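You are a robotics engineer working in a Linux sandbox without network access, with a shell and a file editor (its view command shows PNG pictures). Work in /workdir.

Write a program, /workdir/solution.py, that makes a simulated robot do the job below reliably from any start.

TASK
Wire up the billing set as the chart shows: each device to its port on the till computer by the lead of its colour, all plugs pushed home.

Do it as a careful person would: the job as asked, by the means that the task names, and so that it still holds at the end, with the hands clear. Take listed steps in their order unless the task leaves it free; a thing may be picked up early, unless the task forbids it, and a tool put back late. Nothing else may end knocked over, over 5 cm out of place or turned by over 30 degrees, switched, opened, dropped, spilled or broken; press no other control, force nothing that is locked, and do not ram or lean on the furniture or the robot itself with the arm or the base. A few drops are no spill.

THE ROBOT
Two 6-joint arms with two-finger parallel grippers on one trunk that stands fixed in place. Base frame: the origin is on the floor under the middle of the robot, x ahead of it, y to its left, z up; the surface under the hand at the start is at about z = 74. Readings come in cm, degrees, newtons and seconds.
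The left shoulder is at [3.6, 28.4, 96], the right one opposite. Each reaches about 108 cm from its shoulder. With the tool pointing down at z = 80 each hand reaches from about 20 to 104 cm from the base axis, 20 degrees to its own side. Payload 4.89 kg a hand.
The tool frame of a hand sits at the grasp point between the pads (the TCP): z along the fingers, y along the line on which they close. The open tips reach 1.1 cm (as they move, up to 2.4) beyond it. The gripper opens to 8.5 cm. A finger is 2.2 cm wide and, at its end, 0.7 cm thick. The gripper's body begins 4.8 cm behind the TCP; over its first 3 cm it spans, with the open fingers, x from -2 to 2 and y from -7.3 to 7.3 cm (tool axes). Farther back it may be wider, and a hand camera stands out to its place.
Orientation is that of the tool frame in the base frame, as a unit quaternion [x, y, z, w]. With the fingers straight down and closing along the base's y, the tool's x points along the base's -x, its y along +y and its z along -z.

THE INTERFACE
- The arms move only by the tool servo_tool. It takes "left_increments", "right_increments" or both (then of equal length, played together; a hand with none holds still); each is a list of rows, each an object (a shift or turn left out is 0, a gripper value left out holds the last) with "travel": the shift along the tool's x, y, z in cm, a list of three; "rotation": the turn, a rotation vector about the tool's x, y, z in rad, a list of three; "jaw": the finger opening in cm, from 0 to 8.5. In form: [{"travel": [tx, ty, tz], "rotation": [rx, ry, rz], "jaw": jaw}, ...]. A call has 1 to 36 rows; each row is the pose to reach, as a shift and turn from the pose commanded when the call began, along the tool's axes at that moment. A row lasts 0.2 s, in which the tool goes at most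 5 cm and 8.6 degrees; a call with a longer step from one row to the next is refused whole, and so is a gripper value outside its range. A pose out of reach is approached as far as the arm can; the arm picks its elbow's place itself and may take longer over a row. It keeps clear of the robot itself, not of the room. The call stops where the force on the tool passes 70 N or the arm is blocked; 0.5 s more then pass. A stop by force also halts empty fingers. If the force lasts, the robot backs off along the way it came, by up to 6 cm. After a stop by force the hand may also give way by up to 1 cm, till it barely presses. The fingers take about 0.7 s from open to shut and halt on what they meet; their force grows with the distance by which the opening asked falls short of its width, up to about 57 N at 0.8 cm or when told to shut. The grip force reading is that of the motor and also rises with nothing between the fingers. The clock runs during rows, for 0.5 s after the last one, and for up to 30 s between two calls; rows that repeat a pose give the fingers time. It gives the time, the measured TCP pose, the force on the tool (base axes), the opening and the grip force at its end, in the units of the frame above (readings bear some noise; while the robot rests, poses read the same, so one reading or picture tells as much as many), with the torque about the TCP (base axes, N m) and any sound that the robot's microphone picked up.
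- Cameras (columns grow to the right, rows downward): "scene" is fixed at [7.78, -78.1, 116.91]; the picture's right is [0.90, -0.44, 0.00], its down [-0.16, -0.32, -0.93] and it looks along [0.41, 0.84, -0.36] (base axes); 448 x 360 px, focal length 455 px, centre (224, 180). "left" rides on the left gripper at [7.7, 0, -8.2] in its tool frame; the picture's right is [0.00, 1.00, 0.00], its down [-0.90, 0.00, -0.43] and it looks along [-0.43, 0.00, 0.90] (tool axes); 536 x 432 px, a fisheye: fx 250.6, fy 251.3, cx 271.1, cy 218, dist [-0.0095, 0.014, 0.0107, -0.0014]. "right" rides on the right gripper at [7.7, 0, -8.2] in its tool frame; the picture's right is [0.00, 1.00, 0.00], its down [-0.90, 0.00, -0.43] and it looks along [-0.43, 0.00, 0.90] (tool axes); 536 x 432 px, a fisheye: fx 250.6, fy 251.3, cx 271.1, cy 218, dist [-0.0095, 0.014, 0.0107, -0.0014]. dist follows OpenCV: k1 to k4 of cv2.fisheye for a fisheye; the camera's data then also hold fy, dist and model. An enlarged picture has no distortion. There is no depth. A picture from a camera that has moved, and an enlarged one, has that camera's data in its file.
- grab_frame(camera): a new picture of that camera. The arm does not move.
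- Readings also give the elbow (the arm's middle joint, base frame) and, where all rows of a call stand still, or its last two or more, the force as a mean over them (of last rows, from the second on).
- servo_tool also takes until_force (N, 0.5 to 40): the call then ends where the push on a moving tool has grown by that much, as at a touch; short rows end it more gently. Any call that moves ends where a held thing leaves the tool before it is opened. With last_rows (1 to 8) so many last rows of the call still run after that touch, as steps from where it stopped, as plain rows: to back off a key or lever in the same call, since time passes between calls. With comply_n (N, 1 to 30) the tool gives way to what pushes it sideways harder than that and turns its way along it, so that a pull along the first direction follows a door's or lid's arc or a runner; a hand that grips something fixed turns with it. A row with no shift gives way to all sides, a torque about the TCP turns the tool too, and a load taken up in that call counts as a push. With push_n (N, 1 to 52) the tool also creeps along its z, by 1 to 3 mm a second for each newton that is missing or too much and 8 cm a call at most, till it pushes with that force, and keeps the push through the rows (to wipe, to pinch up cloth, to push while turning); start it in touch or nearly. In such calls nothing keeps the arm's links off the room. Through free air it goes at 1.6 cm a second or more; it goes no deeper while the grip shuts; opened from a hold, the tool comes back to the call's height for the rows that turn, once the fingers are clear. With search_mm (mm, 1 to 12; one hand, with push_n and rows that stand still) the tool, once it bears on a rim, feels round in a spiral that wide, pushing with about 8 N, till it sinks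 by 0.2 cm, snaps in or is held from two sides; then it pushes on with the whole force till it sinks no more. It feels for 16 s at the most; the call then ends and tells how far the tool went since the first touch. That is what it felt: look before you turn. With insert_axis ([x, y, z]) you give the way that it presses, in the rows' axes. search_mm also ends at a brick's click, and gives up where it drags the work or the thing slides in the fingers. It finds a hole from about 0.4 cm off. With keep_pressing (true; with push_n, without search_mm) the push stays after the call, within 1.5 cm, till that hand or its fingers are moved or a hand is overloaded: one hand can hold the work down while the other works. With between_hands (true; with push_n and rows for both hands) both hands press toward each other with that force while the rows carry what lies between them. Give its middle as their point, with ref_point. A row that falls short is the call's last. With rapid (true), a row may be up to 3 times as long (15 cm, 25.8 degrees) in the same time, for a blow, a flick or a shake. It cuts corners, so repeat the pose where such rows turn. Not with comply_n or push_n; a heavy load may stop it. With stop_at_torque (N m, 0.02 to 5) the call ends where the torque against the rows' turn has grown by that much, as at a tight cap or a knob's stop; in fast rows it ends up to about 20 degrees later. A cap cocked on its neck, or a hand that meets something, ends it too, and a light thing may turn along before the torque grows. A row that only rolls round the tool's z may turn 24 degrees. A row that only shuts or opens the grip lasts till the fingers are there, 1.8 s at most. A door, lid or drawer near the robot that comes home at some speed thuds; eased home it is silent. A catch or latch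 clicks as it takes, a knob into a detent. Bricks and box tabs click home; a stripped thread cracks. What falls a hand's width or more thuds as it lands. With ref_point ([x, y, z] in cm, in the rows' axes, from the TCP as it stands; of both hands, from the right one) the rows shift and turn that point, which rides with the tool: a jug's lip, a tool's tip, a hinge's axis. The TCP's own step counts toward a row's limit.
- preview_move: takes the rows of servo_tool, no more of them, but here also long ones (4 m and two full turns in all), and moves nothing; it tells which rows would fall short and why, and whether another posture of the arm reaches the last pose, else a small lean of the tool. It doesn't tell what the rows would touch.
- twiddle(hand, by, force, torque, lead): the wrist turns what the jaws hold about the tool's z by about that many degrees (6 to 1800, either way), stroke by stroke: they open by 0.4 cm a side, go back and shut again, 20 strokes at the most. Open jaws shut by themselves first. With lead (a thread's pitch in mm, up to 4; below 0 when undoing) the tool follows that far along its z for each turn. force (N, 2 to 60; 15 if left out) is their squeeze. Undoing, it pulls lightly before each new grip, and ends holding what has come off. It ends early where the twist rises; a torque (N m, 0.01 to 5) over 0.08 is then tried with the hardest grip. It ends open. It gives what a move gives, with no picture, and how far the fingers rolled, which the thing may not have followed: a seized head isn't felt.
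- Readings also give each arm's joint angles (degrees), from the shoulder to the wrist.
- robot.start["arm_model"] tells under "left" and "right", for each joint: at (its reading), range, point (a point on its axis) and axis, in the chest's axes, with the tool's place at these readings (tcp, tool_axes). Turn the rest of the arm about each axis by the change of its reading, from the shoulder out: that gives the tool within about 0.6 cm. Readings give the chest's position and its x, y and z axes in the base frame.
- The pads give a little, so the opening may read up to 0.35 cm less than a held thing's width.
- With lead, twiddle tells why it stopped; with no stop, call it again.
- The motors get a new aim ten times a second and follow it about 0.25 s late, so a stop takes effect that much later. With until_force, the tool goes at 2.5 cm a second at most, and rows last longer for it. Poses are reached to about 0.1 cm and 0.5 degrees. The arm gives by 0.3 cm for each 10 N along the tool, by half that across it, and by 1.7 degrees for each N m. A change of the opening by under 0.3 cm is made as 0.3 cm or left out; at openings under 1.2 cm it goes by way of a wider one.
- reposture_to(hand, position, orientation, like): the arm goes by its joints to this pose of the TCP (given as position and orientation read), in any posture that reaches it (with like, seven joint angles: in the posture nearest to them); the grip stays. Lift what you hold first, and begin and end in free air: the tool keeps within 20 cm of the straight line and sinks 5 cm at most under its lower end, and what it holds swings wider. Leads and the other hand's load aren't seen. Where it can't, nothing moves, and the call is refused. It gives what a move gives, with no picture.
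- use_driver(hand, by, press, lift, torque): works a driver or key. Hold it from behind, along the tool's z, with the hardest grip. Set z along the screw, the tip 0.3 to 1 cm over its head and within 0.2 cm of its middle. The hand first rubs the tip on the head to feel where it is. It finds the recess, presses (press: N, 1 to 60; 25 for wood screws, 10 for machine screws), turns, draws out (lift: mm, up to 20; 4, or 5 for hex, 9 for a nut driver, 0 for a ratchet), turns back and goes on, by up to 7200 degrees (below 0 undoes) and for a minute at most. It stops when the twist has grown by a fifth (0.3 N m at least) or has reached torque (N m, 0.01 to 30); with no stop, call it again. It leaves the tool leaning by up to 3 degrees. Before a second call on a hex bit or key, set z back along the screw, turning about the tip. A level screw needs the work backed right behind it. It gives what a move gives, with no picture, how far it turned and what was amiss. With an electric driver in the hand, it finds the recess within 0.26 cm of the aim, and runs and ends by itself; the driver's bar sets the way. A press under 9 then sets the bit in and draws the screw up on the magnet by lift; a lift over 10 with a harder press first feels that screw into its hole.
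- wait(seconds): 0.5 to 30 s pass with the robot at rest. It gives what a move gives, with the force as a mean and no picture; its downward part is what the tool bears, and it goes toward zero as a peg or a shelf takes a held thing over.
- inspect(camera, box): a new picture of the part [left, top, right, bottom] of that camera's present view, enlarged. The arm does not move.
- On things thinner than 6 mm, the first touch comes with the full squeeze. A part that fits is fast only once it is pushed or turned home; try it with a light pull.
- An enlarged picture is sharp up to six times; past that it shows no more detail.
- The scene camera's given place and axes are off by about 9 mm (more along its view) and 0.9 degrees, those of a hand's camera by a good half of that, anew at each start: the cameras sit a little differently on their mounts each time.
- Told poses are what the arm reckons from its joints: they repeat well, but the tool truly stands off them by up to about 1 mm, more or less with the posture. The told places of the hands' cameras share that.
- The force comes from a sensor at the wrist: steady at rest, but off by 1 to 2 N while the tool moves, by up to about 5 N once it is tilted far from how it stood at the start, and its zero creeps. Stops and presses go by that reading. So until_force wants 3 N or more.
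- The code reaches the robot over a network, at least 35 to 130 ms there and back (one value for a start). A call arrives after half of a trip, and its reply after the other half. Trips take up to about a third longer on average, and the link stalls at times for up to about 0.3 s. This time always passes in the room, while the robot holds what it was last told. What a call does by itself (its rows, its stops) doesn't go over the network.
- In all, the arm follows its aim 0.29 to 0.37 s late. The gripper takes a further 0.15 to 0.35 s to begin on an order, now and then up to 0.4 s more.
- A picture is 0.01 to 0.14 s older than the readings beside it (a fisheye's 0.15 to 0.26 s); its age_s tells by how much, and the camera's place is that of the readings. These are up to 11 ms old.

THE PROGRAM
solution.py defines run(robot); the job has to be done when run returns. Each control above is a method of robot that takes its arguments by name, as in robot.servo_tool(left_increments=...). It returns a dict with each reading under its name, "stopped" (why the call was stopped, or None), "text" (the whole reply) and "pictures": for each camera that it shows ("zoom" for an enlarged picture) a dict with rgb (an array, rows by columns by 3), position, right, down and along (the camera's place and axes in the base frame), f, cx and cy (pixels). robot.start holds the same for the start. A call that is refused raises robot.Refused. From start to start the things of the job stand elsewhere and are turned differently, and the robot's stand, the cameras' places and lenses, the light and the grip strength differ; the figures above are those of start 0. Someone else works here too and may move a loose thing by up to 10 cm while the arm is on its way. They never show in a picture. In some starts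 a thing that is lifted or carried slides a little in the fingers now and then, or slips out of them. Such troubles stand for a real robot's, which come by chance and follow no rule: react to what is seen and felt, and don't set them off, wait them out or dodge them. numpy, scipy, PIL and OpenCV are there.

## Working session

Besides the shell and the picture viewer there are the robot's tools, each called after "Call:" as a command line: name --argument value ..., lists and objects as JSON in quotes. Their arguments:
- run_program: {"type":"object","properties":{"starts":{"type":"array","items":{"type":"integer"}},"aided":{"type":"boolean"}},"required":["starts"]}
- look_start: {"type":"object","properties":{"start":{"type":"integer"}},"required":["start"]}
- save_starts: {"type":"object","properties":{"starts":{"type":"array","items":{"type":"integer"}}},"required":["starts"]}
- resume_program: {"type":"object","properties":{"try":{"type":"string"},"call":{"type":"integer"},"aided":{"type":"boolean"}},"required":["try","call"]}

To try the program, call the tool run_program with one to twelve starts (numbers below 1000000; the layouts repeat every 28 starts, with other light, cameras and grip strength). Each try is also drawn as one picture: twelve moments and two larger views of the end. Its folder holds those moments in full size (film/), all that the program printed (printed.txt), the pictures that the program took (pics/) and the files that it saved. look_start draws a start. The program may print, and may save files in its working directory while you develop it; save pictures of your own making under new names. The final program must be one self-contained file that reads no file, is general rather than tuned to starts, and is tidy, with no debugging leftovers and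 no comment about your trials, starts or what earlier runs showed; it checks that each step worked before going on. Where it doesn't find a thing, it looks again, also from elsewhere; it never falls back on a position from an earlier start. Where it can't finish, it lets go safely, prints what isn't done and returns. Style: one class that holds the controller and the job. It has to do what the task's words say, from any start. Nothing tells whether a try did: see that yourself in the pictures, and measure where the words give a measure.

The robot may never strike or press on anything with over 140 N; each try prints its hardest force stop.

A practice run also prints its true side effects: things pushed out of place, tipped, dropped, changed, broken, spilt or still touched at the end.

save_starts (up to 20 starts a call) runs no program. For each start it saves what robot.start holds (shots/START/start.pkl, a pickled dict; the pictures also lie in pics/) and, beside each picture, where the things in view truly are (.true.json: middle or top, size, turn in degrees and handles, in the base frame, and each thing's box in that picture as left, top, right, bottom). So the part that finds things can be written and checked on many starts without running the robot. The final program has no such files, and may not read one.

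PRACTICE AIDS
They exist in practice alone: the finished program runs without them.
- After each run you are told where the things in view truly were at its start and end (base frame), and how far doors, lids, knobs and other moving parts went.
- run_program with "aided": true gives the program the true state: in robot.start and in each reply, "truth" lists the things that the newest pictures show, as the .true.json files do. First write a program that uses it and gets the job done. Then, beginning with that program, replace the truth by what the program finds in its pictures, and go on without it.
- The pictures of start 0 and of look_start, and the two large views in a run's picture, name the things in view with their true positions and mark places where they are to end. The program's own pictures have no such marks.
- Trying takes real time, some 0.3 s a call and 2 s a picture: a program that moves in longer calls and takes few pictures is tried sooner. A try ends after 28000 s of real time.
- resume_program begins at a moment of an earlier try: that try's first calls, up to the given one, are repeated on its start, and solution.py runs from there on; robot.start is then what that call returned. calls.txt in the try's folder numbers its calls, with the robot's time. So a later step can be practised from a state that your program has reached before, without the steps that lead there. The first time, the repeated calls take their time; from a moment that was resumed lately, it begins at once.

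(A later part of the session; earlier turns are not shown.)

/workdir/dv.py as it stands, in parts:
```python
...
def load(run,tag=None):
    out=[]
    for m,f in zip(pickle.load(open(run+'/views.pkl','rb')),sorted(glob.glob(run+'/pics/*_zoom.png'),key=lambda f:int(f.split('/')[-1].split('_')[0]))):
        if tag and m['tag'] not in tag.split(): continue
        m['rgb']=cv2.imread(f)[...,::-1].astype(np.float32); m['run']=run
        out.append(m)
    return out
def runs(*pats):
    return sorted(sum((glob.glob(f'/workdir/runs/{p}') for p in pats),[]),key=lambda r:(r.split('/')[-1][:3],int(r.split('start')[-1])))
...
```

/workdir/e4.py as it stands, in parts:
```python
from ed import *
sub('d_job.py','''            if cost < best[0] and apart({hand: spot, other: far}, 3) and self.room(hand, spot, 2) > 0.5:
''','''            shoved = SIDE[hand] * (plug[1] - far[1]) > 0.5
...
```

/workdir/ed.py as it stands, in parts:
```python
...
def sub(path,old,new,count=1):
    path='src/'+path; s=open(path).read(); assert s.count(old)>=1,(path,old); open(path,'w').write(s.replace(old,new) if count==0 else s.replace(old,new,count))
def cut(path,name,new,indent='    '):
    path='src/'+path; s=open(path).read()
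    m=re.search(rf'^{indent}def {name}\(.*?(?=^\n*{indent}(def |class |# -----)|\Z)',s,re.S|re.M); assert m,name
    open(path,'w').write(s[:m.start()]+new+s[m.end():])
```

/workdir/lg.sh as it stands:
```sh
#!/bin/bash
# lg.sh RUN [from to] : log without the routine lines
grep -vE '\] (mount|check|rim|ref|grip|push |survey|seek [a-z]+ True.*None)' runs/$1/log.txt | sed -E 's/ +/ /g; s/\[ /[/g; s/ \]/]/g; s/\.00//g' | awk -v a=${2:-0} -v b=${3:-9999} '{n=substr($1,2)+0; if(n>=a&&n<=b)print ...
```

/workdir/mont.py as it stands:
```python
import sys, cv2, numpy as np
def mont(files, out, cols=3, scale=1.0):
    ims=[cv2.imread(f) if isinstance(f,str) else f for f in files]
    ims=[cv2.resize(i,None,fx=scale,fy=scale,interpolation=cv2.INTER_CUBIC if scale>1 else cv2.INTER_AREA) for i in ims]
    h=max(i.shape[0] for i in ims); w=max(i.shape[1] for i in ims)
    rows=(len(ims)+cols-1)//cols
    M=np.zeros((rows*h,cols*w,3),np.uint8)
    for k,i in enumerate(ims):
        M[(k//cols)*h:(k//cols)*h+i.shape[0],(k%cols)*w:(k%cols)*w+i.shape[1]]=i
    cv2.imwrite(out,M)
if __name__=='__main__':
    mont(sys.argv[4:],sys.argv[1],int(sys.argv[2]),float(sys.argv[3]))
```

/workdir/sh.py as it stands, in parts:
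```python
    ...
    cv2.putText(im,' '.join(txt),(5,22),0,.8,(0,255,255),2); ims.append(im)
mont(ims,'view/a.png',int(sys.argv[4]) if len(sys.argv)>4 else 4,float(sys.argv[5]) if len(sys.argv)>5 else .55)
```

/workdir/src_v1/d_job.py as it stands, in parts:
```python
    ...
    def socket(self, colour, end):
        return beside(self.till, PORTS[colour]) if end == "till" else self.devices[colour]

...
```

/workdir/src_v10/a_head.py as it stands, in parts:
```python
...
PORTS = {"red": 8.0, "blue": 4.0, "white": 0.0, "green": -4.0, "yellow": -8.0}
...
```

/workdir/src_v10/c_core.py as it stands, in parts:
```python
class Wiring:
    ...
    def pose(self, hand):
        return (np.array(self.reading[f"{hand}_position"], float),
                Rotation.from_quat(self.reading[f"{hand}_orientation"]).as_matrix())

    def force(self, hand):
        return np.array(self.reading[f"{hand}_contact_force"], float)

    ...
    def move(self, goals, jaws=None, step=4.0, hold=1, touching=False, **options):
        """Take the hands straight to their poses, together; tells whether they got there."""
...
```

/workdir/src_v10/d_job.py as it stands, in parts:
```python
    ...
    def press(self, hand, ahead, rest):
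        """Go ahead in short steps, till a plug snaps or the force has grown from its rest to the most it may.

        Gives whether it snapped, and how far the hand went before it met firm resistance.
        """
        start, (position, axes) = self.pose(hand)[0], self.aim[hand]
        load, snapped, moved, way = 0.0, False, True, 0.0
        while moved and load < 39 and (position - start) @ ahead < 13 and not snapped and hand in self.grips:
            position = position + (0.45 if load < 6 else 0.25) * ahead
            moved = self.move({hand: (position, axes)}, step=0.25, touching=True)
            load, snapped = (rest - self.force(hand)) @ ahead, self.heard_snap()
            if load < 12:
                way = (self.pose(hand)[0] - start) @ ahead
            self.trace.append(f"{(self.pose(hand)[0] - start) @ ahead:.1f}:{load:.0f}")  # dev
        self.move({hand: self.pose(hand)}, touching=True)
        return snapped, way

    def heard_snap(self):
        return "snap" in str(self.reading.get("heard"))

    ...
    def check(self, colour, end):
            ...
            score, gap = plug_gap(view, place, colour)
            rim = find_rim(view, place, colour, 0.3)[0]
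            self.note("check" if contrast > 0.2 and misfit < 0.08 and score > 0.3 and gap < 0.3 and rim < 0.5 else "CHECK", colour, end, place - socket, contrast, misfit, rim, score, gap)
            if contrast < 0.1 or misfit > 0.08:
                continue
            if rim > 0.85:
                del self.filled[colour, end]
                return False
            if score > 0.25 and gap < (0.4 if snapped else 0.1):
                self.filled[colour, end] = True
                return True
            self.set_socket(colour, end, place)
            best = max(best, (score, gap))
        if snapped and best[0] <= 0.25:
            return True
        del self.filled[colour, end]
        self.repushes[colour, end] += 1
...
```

View /workdir/runs/038_start165/film.png

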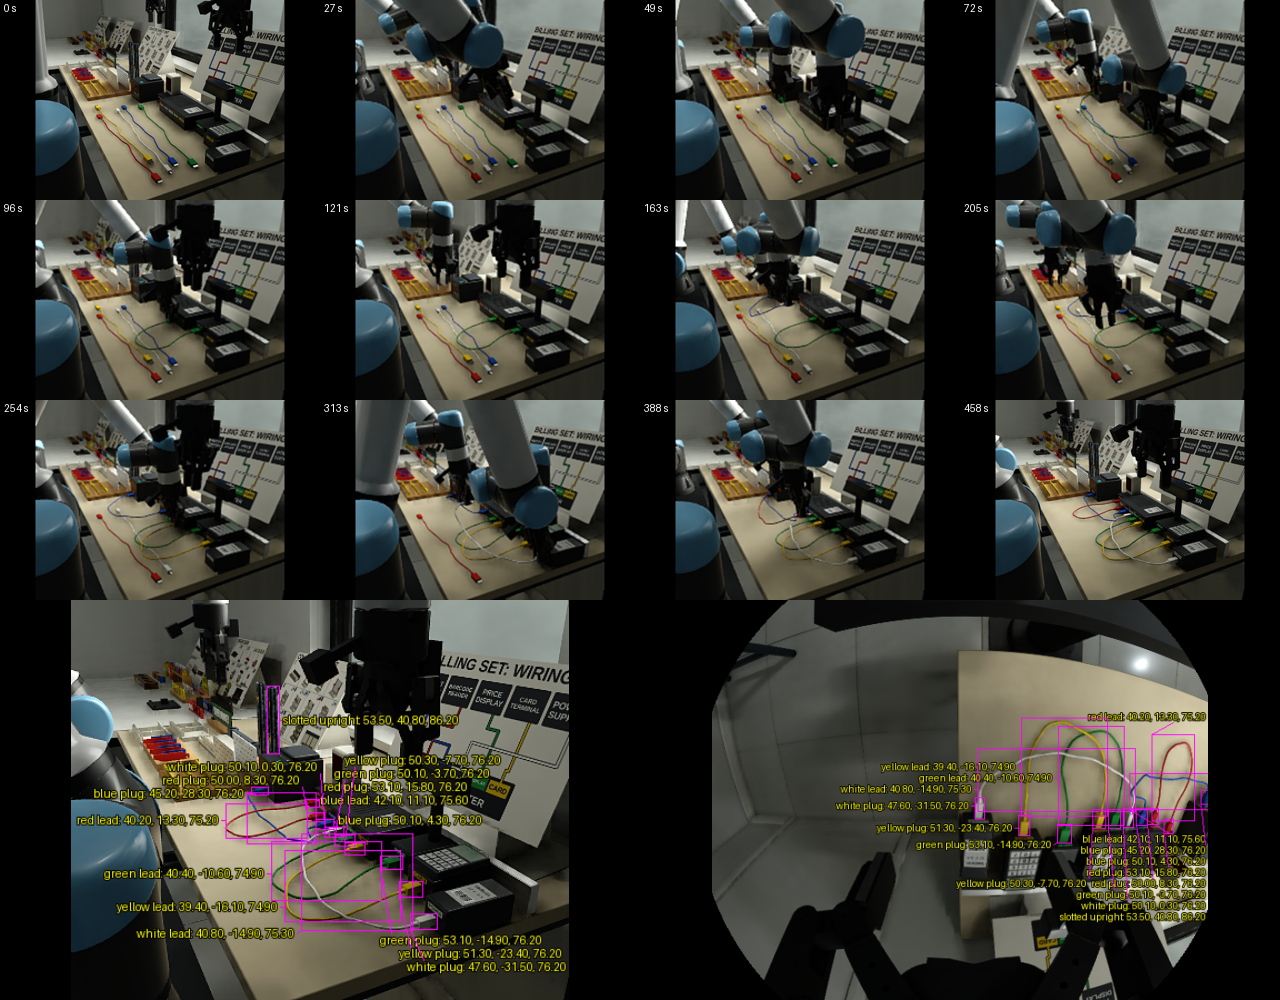

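```bash
cd /workdir && python3 - <<'E'
import json,glob,pickle
for s in (20,21,22,23,24,25,26,27,0,1,2,3):
    T={}
    for f in glob.glob(f'shots/{s}/pics/*.true.json'):
        for t in json.load(open(f))['things']: T[t['name']]=t
    print(s,[(n.split()[-1],T[n]['centre'][:2],T[n]['yaw']) for n in T if any(k in n for k in('printer','supply','computer'))])
for r in sorted(glob.glob('runs/0[23]*')):
    if int(r.split('start')[-1])%28==25:
        try: V=pickle.load(open(r+'/views.pkl','rb'))
        except Exception: continue
        a=next(v for v in V if len(v['places'])==6)
        print(r,{k:(a['places'][k].round(1).tolist(),V[-1]['places'][k].round(1).tolist()) for k in('blue','white')})
E
```

```text
20 []
21 []
22 []
23 []
24 []
25 []
26 []
27 []
0 []
1 []
2 []
3 [('printer', [55.1, 21.5], -93.0)]
runs/033_start137 {'blue': ([46.7, 26.4, 1.9], [48.8, 28.4, 0.5]), 'white': ([46.4, -31.4, -3.2], [48.8, -31.5, -3.2])}
```

```bash
cd /workdir && cat > fc.py <<'E'
import glob,sys,cv2,numpy as np
from mont import mont
ims=[]
for r in sys.argv[2:]:
    F=sorted(glob.glob(f'runs/{r}/pics/*_zoom.png'),key=lambda f:int(f.split('/')[-1].split('_')[0]))[-10:]
    for f in F:
        im=cv2.imread(f)[::-1,::-1]; h=im.shape[0]; im=im[h//5:h-h//5,h//5:h-h//5]
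        im=cv2.resize((255*(im/255)**.7).astype(np.uint8),(300,300)); cv2.putText(im,r[-3:],(5,25),0,.8,(0,0,255),2); ims.append(im)
mont(ims,'view/a.png',10 if len(ims)>20 else 5,float(sys.argv[1]))
E
python3 fc.py 0.9 038_start160; cat t8.py | head -30
```

```text
exec(open('dv.py').read())
for r in runs(*sys.argv[1:]):
    V=[v for v in pickle.load(open(r+'/views.pkl','rb')) if v['tag']=='survey']
    a,b=V[0]['places'],pickle.load(open(r+'/views.pkl','rb'))[-1]['places']
    print(r.split('_')[-1],' '.join(f"{k[0]} {a[k][0]-a['till'][0]:.1f}>{b[k][0]-a['till'][0]:.1f},{b[k][1]-a[k][1]:.1f},{b[k][2]-a[k][2]:.0f}°" for k in ['till',*COLOURS] if k in a))
```

View /workdir/view/a.png

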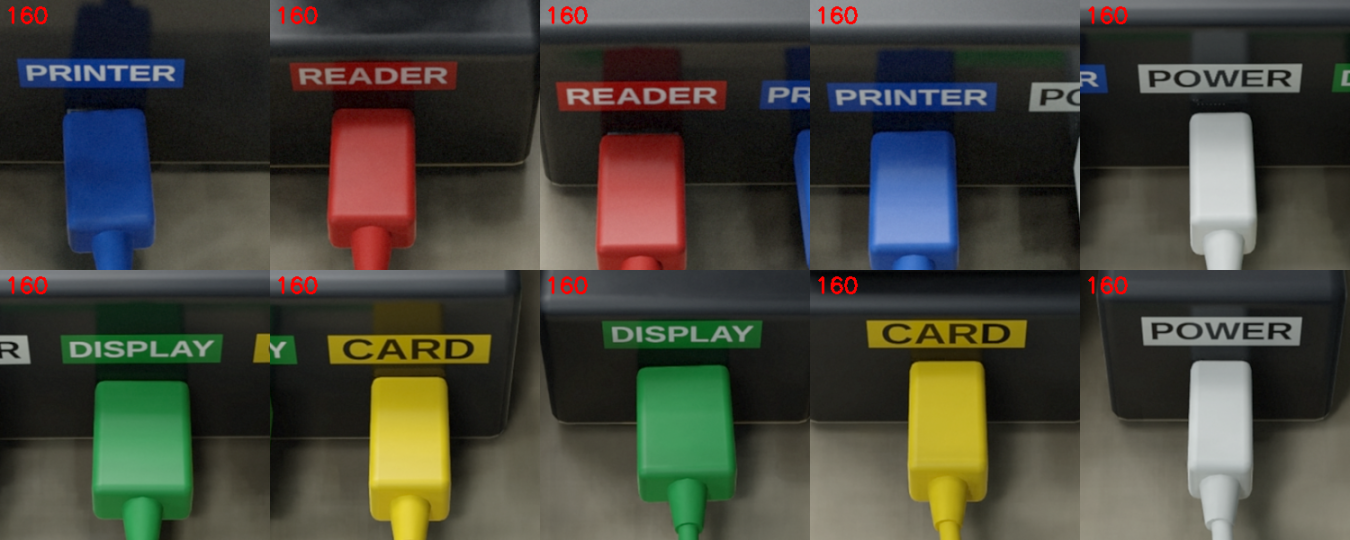

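```bash
cd /workdir && cat > gp.py <<'E'
exec(open('dv.py').read())
rows=[]
for r in runs('03[2-7]_*'):
    V=pickle.load(open(r+'/views.pkl','rb')); L=open(r+'/log.txt').read()
    last={}
    for m in re.finditer(r'\] push (\w+) (\w+) (.*)',L): last[m[1],m[2]]=m[3]
    gaps={}
    for m in re.finditer(r'\] (?:check|CHECK) (\w+) (\w+) .* (\S+)\n',L): gaps[m[1],m[2]]=float(m[3])
    X={}
    for v in V:
        if v['tag']=='check' and v['end']=='till' and v['truth']:
            for t in v['truth']:
                if t['name'].endswith(' plug') and abs(t['centre'][1]-v['counter'][1]-PORTS[t['name'].split()[0]])<1.5 and abs(t['centre'][0]-v['counter'][0])<3:
                    X[t['name'].split()[0]]=t['centre'][0]-(0.2 if 'yellow' in t['name'] else 0)
    if len(X)<5: continue
    ys=np.array([PORTS[c] for c in X]); xs=np.array(list(X.values()))
    k=np.median([(xs[i]-xs[j])/(ys[i]-ys[j]) for i in range(5) for j in range(i)]); res=xs-k*ys; res-=np.median(res)
    for c,d in zip(X,res):
        tr=last.get((c,'till'),''); 
        if 'SEARCH' in tr or not tr: continue
        w=[x.split(':') for x in tr.split()]
        rows.append((round(-d,2),gaps.get((c,'till')),float(w[-1][1]),float(w[-2][1]),c,r[-12:],tr[-40:]))
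print(len(rows))
for lo,hi in((-9,3),(3,6),(6,10),(10,15),(15,25),(25,99)):
    S=[x for x in rows if lo<=x[2]<hi]
    if S: print(lo,hi,len(S),'truth gap mean %.3f max %.2f'%(np.mean([x[0] for x in S]),max(x[0] for x in S)),'seen gap mean %.3f max %.2f'%(np.mean([x[1] for x in S]),max(x[1] for x in S)))
for x in sorted(rows,key=lambda x:-x[0])[:8]: print(x)
for x in sorted(rows,key=lambda x:-x[1])[:6]: print(x)
E
python3 gp.py
```

```text
181
6 10 22 truth gap mean 0.046 max 0.10 seen gap mean 0.073 max 0.15
10 15 81 truth gap mean 0.008 max 0.10 seen gap mean 0.025 max 0.20
15 25 69 truth gap mean 0.010 max 0.10 seen gap mean 0.023 max 0.10
25 99 9 truth gap mean 0.000 max -0.00 seen gap mean 0.033 max 0.10
(np.float64(0.1), 0.2, 10.0, 13.0, 'blue', '/032_start64', '0.4:3 0.6:8 0.8:13 1.1:10')
(np.float64(0.1), 0.1, 14.0, 16.0, 'white', '/032_start64', '0.4:2 0.7:8 0.8:11 0.9:16 1.2:14')
(np.float64(0.1), 0.1, 15.0, 20.0, 'blue', '032_start112', '0.4:1 0.6:7 0.7:12 0.9:16 1.0:20 1.4:15')
(np.float64(0.1), 0.15, 7.0, 9.0, 'white', '032_start112', '0.4:-0 0.7:3 1.0:9 1.3:7')
(np.float64(0.1), 0.1, 9.0, 13.0, 'yellow', '032_start115', '0.4:0 0.7:4 1.0:7 1.2:13 1.6:9')
(np.float64(0.1), 0.15, 8.0, 12.0, 'red', '032_start119', '0.4:0 0.7:5 0.9:12 1.3:8')
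(np.float64(0.1), 0.1, 20.0, 25.0, 'blue', '032_start121', '0.7:6 0.8:10 1.0:14 1.1:17 1.1:25 1.5:20')
(np.float64(0.1), 0.05, 11.0, 13.0, 'blue', '032_start124', '0.4:-1 0.7:5 0.9:11 1.0:13 1.4:11')
(np.float64(0.1), 0.2, 10.0, 13.0, 'blue', '/032_start64', '0.4:3 0.6:8 0.8:13 1.1:10')
(np.float64(0.1), 0.15, 7.0, 9.0, 'white', '032_start112', '0.4:-0 0.7:3 1.0:9 1.3:7')
(np.float64(0.1), 0.15, 8.0, 12.0, 'red', '032_start119', '0.4:0 0.7:5 0.9:12 1.3:8')
(np.float64(0.1), 0.15, 9.0, 11.0, 'yellow', '033_start116', '0.4:0 0.8:1 1.2:4 1.4:11 1.8:9')
(np.float64(0.1), 0.15, 13.0, 14.0, 'green', '033_start128', '0.4:1 0.6:7 0.7:12 0.9:14 1.3:13')
(np.float64(0.1), 0.15, 9.0, 10.0, 'red', '033_start136', '0.5:2 0.7:7 0.8:10 1.1:9')
```

```bash
cd /workdir && cat > /tmp/e.py <<'E'
exec(open('ed.py').read())
sub('d_job.py','''        self.move({hand: self.pose(hand)}, touching=True)
        return snapped, way''','''        if snapped:
            self.move({hand: (position + 0.35 * ahead, axes)}, step=0.25, touching=True)
            self.trace.append(f"HOME {(self.pose(hand)[0] - start) @ ahead:.2f}:{(rest - self.force(hand)) @ ahead:.0f}")  # dev
        self.move({hand: self.pose(hand)}, touching=True)
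        return snapped, way''')
sub('d_job.py','''        Gives whether it snapped, and how far the hand went before it met firm resistance.''','''        A plug that has snapped is pushed on to the bottom of its socket.
        Gives whether it snapped, and how far the hand went before it met firm resistance.''')
sub('d_job.py','gap < (0.4 if snapped else 0.1)','gap < (0.3 if snapped else 0.1)')
E
python3 /tmp/e.py; ./mk.sh; grep -n -A22 'def press' src/d_job.py | cut -c1-130
```

```text
656:    def press(self, hand, ahead, rest):
657-        """Go ahead in short steps, till a plug snaps or the force has grown from its rest to the most it may.
658-
659-        A plug that has snapped is pushed on to the bottom of its socket.
660-        Gives whether it snapped, and how far the hand went before it met firm resistance.
661-        """
662-        start, (position, axes) = self.pose(hand)[0], self.aim[hand]
663-        load, snapped, moved, way = 0.0, False, True, 0.0
664-        while moved and load < 39 and (position - start) @ ahead < 13 and not snapped and hand in self.grips:
665-            position = position + (0.45 if load < 6 else 0.25) * ahead
666-            moved = self.move({hand: (position, axes)}, step=0.25, touching=True)
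667-            load, snapped = (rest - self.force(hand)) @ ahead, self.heard_snap()
668-            if load < 12:
669-                way = (self.pose(hand)[0] - start) @ ahead
670-            self.trace.append(f"{(self.pose(hand)[0] - start) @ ahead:.1f}:{load:.0f}")  # dev
671-        if snapped:
672-            self.move({hand: (position + 0.35 * ahead, axes)}, step=0.25, touching=True)
673-            self.trace.append(f"HOME {(self.pose(hand)[0] - start) @ ahead:.2f}:{(rest - self.force(hand)) @ ahead:.0f}")  # d
674-        self.move({hand: self.pose(hand)}, touching=True)
675-        return snapped, way
676-
677-    def heard_snap(self):
678-        return "snap" in str(self.reading.get("heard"))
```

Call:
run_program --starts '[160,112,119]' --aided true

```text
start 160: the program ran to its end; ended at 502 s after 356 calls; force stops 0; side effects: none; picture: runs/039_start160/film.png
truly, at the start (base frame, cm): blue lead middle [41.1, 4.7, 74.3]; blue plug middle [41.1, 26.8, 74.5], turned 0.0 degrees; blue plug middle [41.0, -17.4, 74.5], turned 180.0 degrees; red lead middle [26.7, -2.9, 74.3]; red plug middle [23.2, 18.8, 74.5], turned 20.0 degrees; red plug middle [26.6, -24.8, 74.5], turned 177.0 degrees; green lead middle [46.5, -5.7, 74.3]; green plug middle [48.0, 16.3, 74.6], turned -4.0 degrees; green plug middle [45.2, -27.8, 74.6], turned 176.0 degrees; yellow lead middle [30.3, 6.6, 74.3]; yellow plug middle [29.2, 28.8, 74.7], turned 2.0 degrees; yellow plug middle [30.9, -15.7, 74.7], turned -178.0 degrees; white lead middle [36.1, -3.5, 74.3]; white plug middle [34.6, 18.6, 74.6], turned 4.0 degrees; white plug middle [37.5, -25.6, 74.6], turned -176.0 degrees; price display middle [59.2, -14.9, 83.0], turned -90.0 degrees
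truly, at the end (base frame, cm): blue lead middle [39.1, 16.0, 74.8]; blue plug middle [48.4, 28.4, 76.1], turned -90.0 degrees; blue plug middle [50.1, 4.2, 76.2], turned -90.0 degrees; red lead middle [40.4, 14.0, 75.1]; red plug middle [53.1, 15.9, 76.2], turned -92.0 degrees; red plug middle [50.1, 8.2, 76.2], turned -90.0 degrees; green lead middle [40.4, -10.6, 74.8]; green plug middle [50.1, -3.8, 76.2], turned -90.0 degrees; green plug middle [53.1, -14.9, 76.2], turned -89.0 degrees; yellow lead middle [39.3, -16.4, 75.1]; yellow plug middle [50.3, -7.8, 76.2], turned -90.0 degrees; yellow plug middle [51.3, -23.4, 76.2], turned -90.0 degrees; white lead middle [42.1, -15.8, 75.2]; white plug middle [50.1, 0.2, 76.2], turned -89.0 degrees; white plug middle [50.5, -31.4, 76.2], turned -89.0 degrees; slotted upright middle [53.5, 40.8, 86.2], turned -90.0 degrees

start 112: the program ran to its end; ended at 465 s after 358 calls; force stops 0; side effects: none; picture: runs/039_start112/film.png
truly, at the start (base frame, cm): blue lead middle [42.8, 2.9, 74.3]; blue plug middle [37.6, 24.2, 74.5], turned 5.0 degrees; blue plug middle [48.9, -18.2, 74.5], turned -166.0 degrees; red lead middle [26.8, -5.5, 74.3]; red plug middle [27.2, 16.7, 74.5], turned -1.0 degrees; red plug middle [26.6, -27.5, 74.5], turned 179.0 degrees; green lead middle [39.9, -1.6, 74.4]; green plug middle [45.4, 19.7, 74.6], turned -15.0 degrees; green plug middle [39.6, -23.1, 74.6], turned -164.0 degrees; yellow lead middle [31.8, -3.5, 74.3]; yellow plug middle [31.6, 18.8, 74.7], turned 1.0 degrees; yellow plug middle [32.1, -25.8, 74.7], turned -179.0 degrees; white lead middle [37.0, -7.2, 74.3]; white plug middle [37.2, 14.9, 74.6], turned -1.0 degrees; white plug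 middle [36.8, -29.3, 74.6], turned 179.0 degrees; power supply middle [56.1, -31.0, 76.4], turned -90.0 degrees
truly, at the end (base frame, cm): blue lead middle [43.4, 11.0, 75.6]; blue plug middle [49.2, 28.2, 76.2], turned -84.0 degrees; blue plug middle [50.0, 4.1, 76.1], turned -86.0 degrees; red lead middle [40.2, 13.6, 75.2]; red plug middle [53.1, 15.8, 76.2], turned -91.0 degrees; red plug middle [50.1, 8.3, 76.2], turned -90.0 degrees; green lead middle [40.4, -10.9, 74.9]; green plug middle [50.1, -3.8, 76.2], turned -90.0 degrees; green plug middle [53.1, -14.9, 76.2], turned -89.0 degrees; yellow lead middle [39.3, -16.3, 75.1]; yellow plug middle [50.3, -7.8, 76.2], turned -90.0 degrees; yellow plug middle [51.3, -23.4, 76.2], turned -90.0 degrees; white lead middle [42.1, -14.9, 75.2]; white plug middle [50.1, 0.3, 76.2], turned -91.0 degrees; white plug middle [50.6, -31.0, 76.2], turned -91.0 degrees; slotted upright middle [53.5, 40.8, 86.2], turned -90.0 degrees

start 119: the program ran to its end; ended at 477 s after 348 calls; force stops 0; side effects: none; picture: runs/039_start119/film.png
truly, at the start (base frame, cm): blue lead middle [37.8, 5.9, 74.3]; blue plug middle [37.3, 28.0, 74.5], turned 1.0 degrees; blue plug middle [38.2, -16.2, 74.5], turned -179.0 degrees; red lead middle [29.8, -4.8, 74.3]; red plug middle [28.6, 17.3, 74.5], turned 3.0 degrees; red plug middle [31.1, -26.8, 74.5], turned -177.0 degrees; green lead middle [46.6, -7.7, 74.3]; green plug middle [48.2, 14.3, 74.6], turned -4.0 degrees; green plug middle [45.1, -29.8, 74.6], turned 176.0 degrees; yellow lead middle [27.4, 6.3, 74.3]; yellow plug middle [26.6, 28.5, 74.7], turned 2.0 degrees; yellow plug middle [28.2, -16.0, 74.7], turned -178.0 degrees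; white lead middle [41.3, -4.1, 74.3]; white plug middle [42.2, 18.1, 74.6], turned -2.0 degrees; white plug middle [40.4, -26.2, 74.6], turned 178.0 degrees; power supply middle [57.9, -31.4, 76.4], turned -90.0 degrees
truly, at the end (base frame, cm): blue lead middle [42.9, 12.2, 74.9]; blue plug middle [49.3, 28.6, 76.2], turned -90.0 degrees; blue plug middle [50.1, 4.3, 76.2], turned -90.0 degrees; red lead middle [40.3, 14.0, 75.0]; red plug middle [53.1, 16.3, 76.2], turned -91.0 degrees; red plug middle [50.1, 8.2, 76.2], turned -90.0 degrees; green lead middle [40.3, -10.3, 75.0]; green plug middle [50.1, -3.8, 76.2], turned -90.0 degrees; green plug middle [53.1, -14.9, 76.2], turned -89.0 degrees; yellow lead middle [39.4, -16.4, 75.1]; yellow plug middle [50.3, -7.8, 76.2], turned -90.0 degrees; yellow plug middle [51.3, -23.4, 76.2], turned -90.0 degrees; white lead middle [43.3, -13.9, 74.8]; white plug middle [50.1, 0.2, 76.2], turned -90.0 degrees; white plug middle [50.6, -31.3, 76.2], turned -92.0 degrees; slotted upright middle [53.5, 40.8, 86.2], turned -90.0 degrees
```

```bash
cd /workdir; for r in runs/039_*; do echo $r; grep -E '\] push' $r/log.txt | awk '{printf "%s>%s ", $(NF-2), $NF}'; echo; grep -E '\] (check|CHECK)' $r/log.txt | awk '{printf "%s ", $NF}'; echo; grep -cE 'FAILED|LOST|CRASH|SHORT' $r/log.txt; done; W=170 ./lg.sh 039_start112 | grep -E 'FORCE|seek|lift|seated|order' | head -30
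```

```text
runs/039_start112
1.4:14>1.40:23 1.5:17>1.53:28 1.6:14>1.62:24 1.4:15>1.38:24 3.2:12>3.24:24 1.6:7>1.57:18 1.9:15>1.96:22 1.8:15>1.82:26 1.7:14>1.70:24 1.4:15>1.38:24 
0.05 0.05 0.05 0.10 -0.00 0.05 -0.00 -0.00 -0.00 -0.00 
1
runs/039_start119
1.3:10>1.36:20 1.7:27>1.75:37 1.5:9>1.93:5 1.3:12>1.38:18 1.5:12>1.50:21 1.4:12>1.55:17 2.6:15>2.61:25 1.4:9>1.36:19 1.9:12>1.94:23 2.0:20>1.98:29 
0.05 -0.00 -0.00 -0.00 -0.00 0.05 -0.00 -0.00 -0.00 0.05 
0
runs/039_start160
1.5:9>1.50:19 1.4:13>1.44:24 1.6:10>2.12:4 1.4:10>1.49:20 2.3:17>2.26:27 1.3:16>1.40:23 1.9:16>1.99:22 1.6:16>1.65:26 1.5:15>1.50:25 1.5:10>1.51:22 
0.10 -0.00 -0.00 0.05 -0.00 0.05 -0.00 -0.00 -0.00 -0.00 
0
[26 29s] order gbwyr {b:g}
[36 38s] lift green () 0
[80 95s] order bwyr {b:g w:g}
[90 105s] lift blue (green) 0
[108 138s] lift blue () 0
[148 193s] seek blue True 0.89 [51.25 28.3 -2.25] 0.02 [51.83 28.65 0.52]
[152 196s] order wyr {w:g}
[170 222s] lift white (green) 0
[172 226s] SHORT lift_out row 2 (left hand): the force on the tool changed by as much as w {left:([-5.42 3.02 -0.01] [1.7 -1.2 -1.3]) right:([-5.16 3.1 0.] [-0.2 0.7 0.6]
[174 230s] FORCE present ([3.2 5.1 -3.7] [-0.7 0.6 0.1])
[212 279s] seek blue True 0.95 [50.95 26.5 8.12] 0.03 [51.25 28.3 -2.25]
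[217 292s] FORCE take_seated ([-11.5 0.1 13.3] [0. 0.8 0.4])
[217 292s] take seated blue device 0 1.68
[225 302s] order yr {b:w g:w}
[235 311s] lift yellow () 0
[275 364s] seek blue True 0.94 [50.69 28.37 2.95] 0.02 [50.65 28.63 8.12]
[279 368s] order r {b:w w:y g:wy}
[297 390s] lift red () 0
```

```bash
cd /workdir && cat > /tmp/e.py <<'E'
exec(open('ed.py').read())
cut('d_job.py','press','''    def press(self, hand, ahead, rest):
        """Go ahead in short steps, till the force has grown from its rest to the most it may.

        Once the plug snaps, that is only enough to bring it to the bottom of its socket.
        Gives whether it snapped, and how far the hand went before it met firm resistance.
        """
        start, (position, axes) = self.pose(hand)[0], self.aim[hand]
        load, most, snapped, moved, way = 0.0, 39.0, False, True, 0.0
        while moved and load < most and (position - start) @ ahead < 13 and hand in self.grips:
            position = position + (0.45 if load < 6 else 0.25) * ahead
            moved = self.move({hand: (position, axes)}, step=0.25, touching=True)
            load = (rest - self.force(hand)) @ ahead
            if self.heard_snap():
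                snapped, most = True, min(max(load + 5, 16), most)
            if load < 12:
                way = (self.pose(hand)[0] - start) @ ahead
            self.trace.append(f"{(self.pose(hand)[0] - start) @ ahead:.1f}:{load:.0f}{'*' * self.heard_snap()}")  # dev
        self.move({hand: self.pose(hand)}, touching=True)
        return snapped, way
''')
E
python3 /tmp/e.py; python3 fin.py && python3 lint.py && cp final.py solution.py && md5sum solution.py && cp -r src src_v11; grep -n -A24 'def press' solution.py | cut -c1-120
```

```text
1762 lines; {100: 101, 110: 0, 120: 0}
unused top {'run'}
unused methods {'__init__'}
unknown attrs set()
2a4cbea1445933a760a4fca401c4d779  solution.py
1599:    def press(self, hand, ahead, rest):
1600-        """Go ahead in short steps, till the force has grown from its rest to the most it may.
1601-
1602-        Once the plug snaps, that is only enough to bring it to the bottom of its socket.
1603-        Gives whether it snapped, and how far the hand went before it met firm resistance.
1604-        """
1605-        start, (position, axes) = self.pose(hand)[0], self.aim[hand]
1606-        load, most, snapped, moved, way = 0.0, 39.0, False, True, 0.0
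1607-        while moved and load < most and (position - start) @ ahead < 13 and hand in self.grips:
1608-            position = position + (0.45 if load < 6 else 0.25) * ahead
1609-            moved = self.move({hand: (position, axes)}, step=0.25, touching=True)
1610-            load = (rest - self.force(hand)) @ ahead
1611-            if self.heard_snap():
1612-                snapped, most = True, min(max(load + 5, 16), most)
1613-            if load < 12:
1614-                way = (self.pose(hand)[0] - start) @ ahead
1615-        self.move({hand: self.pose(hand)}, touching=True)
1616-        return snapped, way
1617-
1618-    def heard_snap(self):
1619-        return "snap" in str(self.reading.get("heard"))
1620-
1621-    def draw_aside(self, colour, end, hand, shift):
1622-        """Slide a device over the table by the seated plug that a hand holds."""
1623-        self.move({hand: self.shifted(hand, shift)}, step=0.25, touching=True)
```

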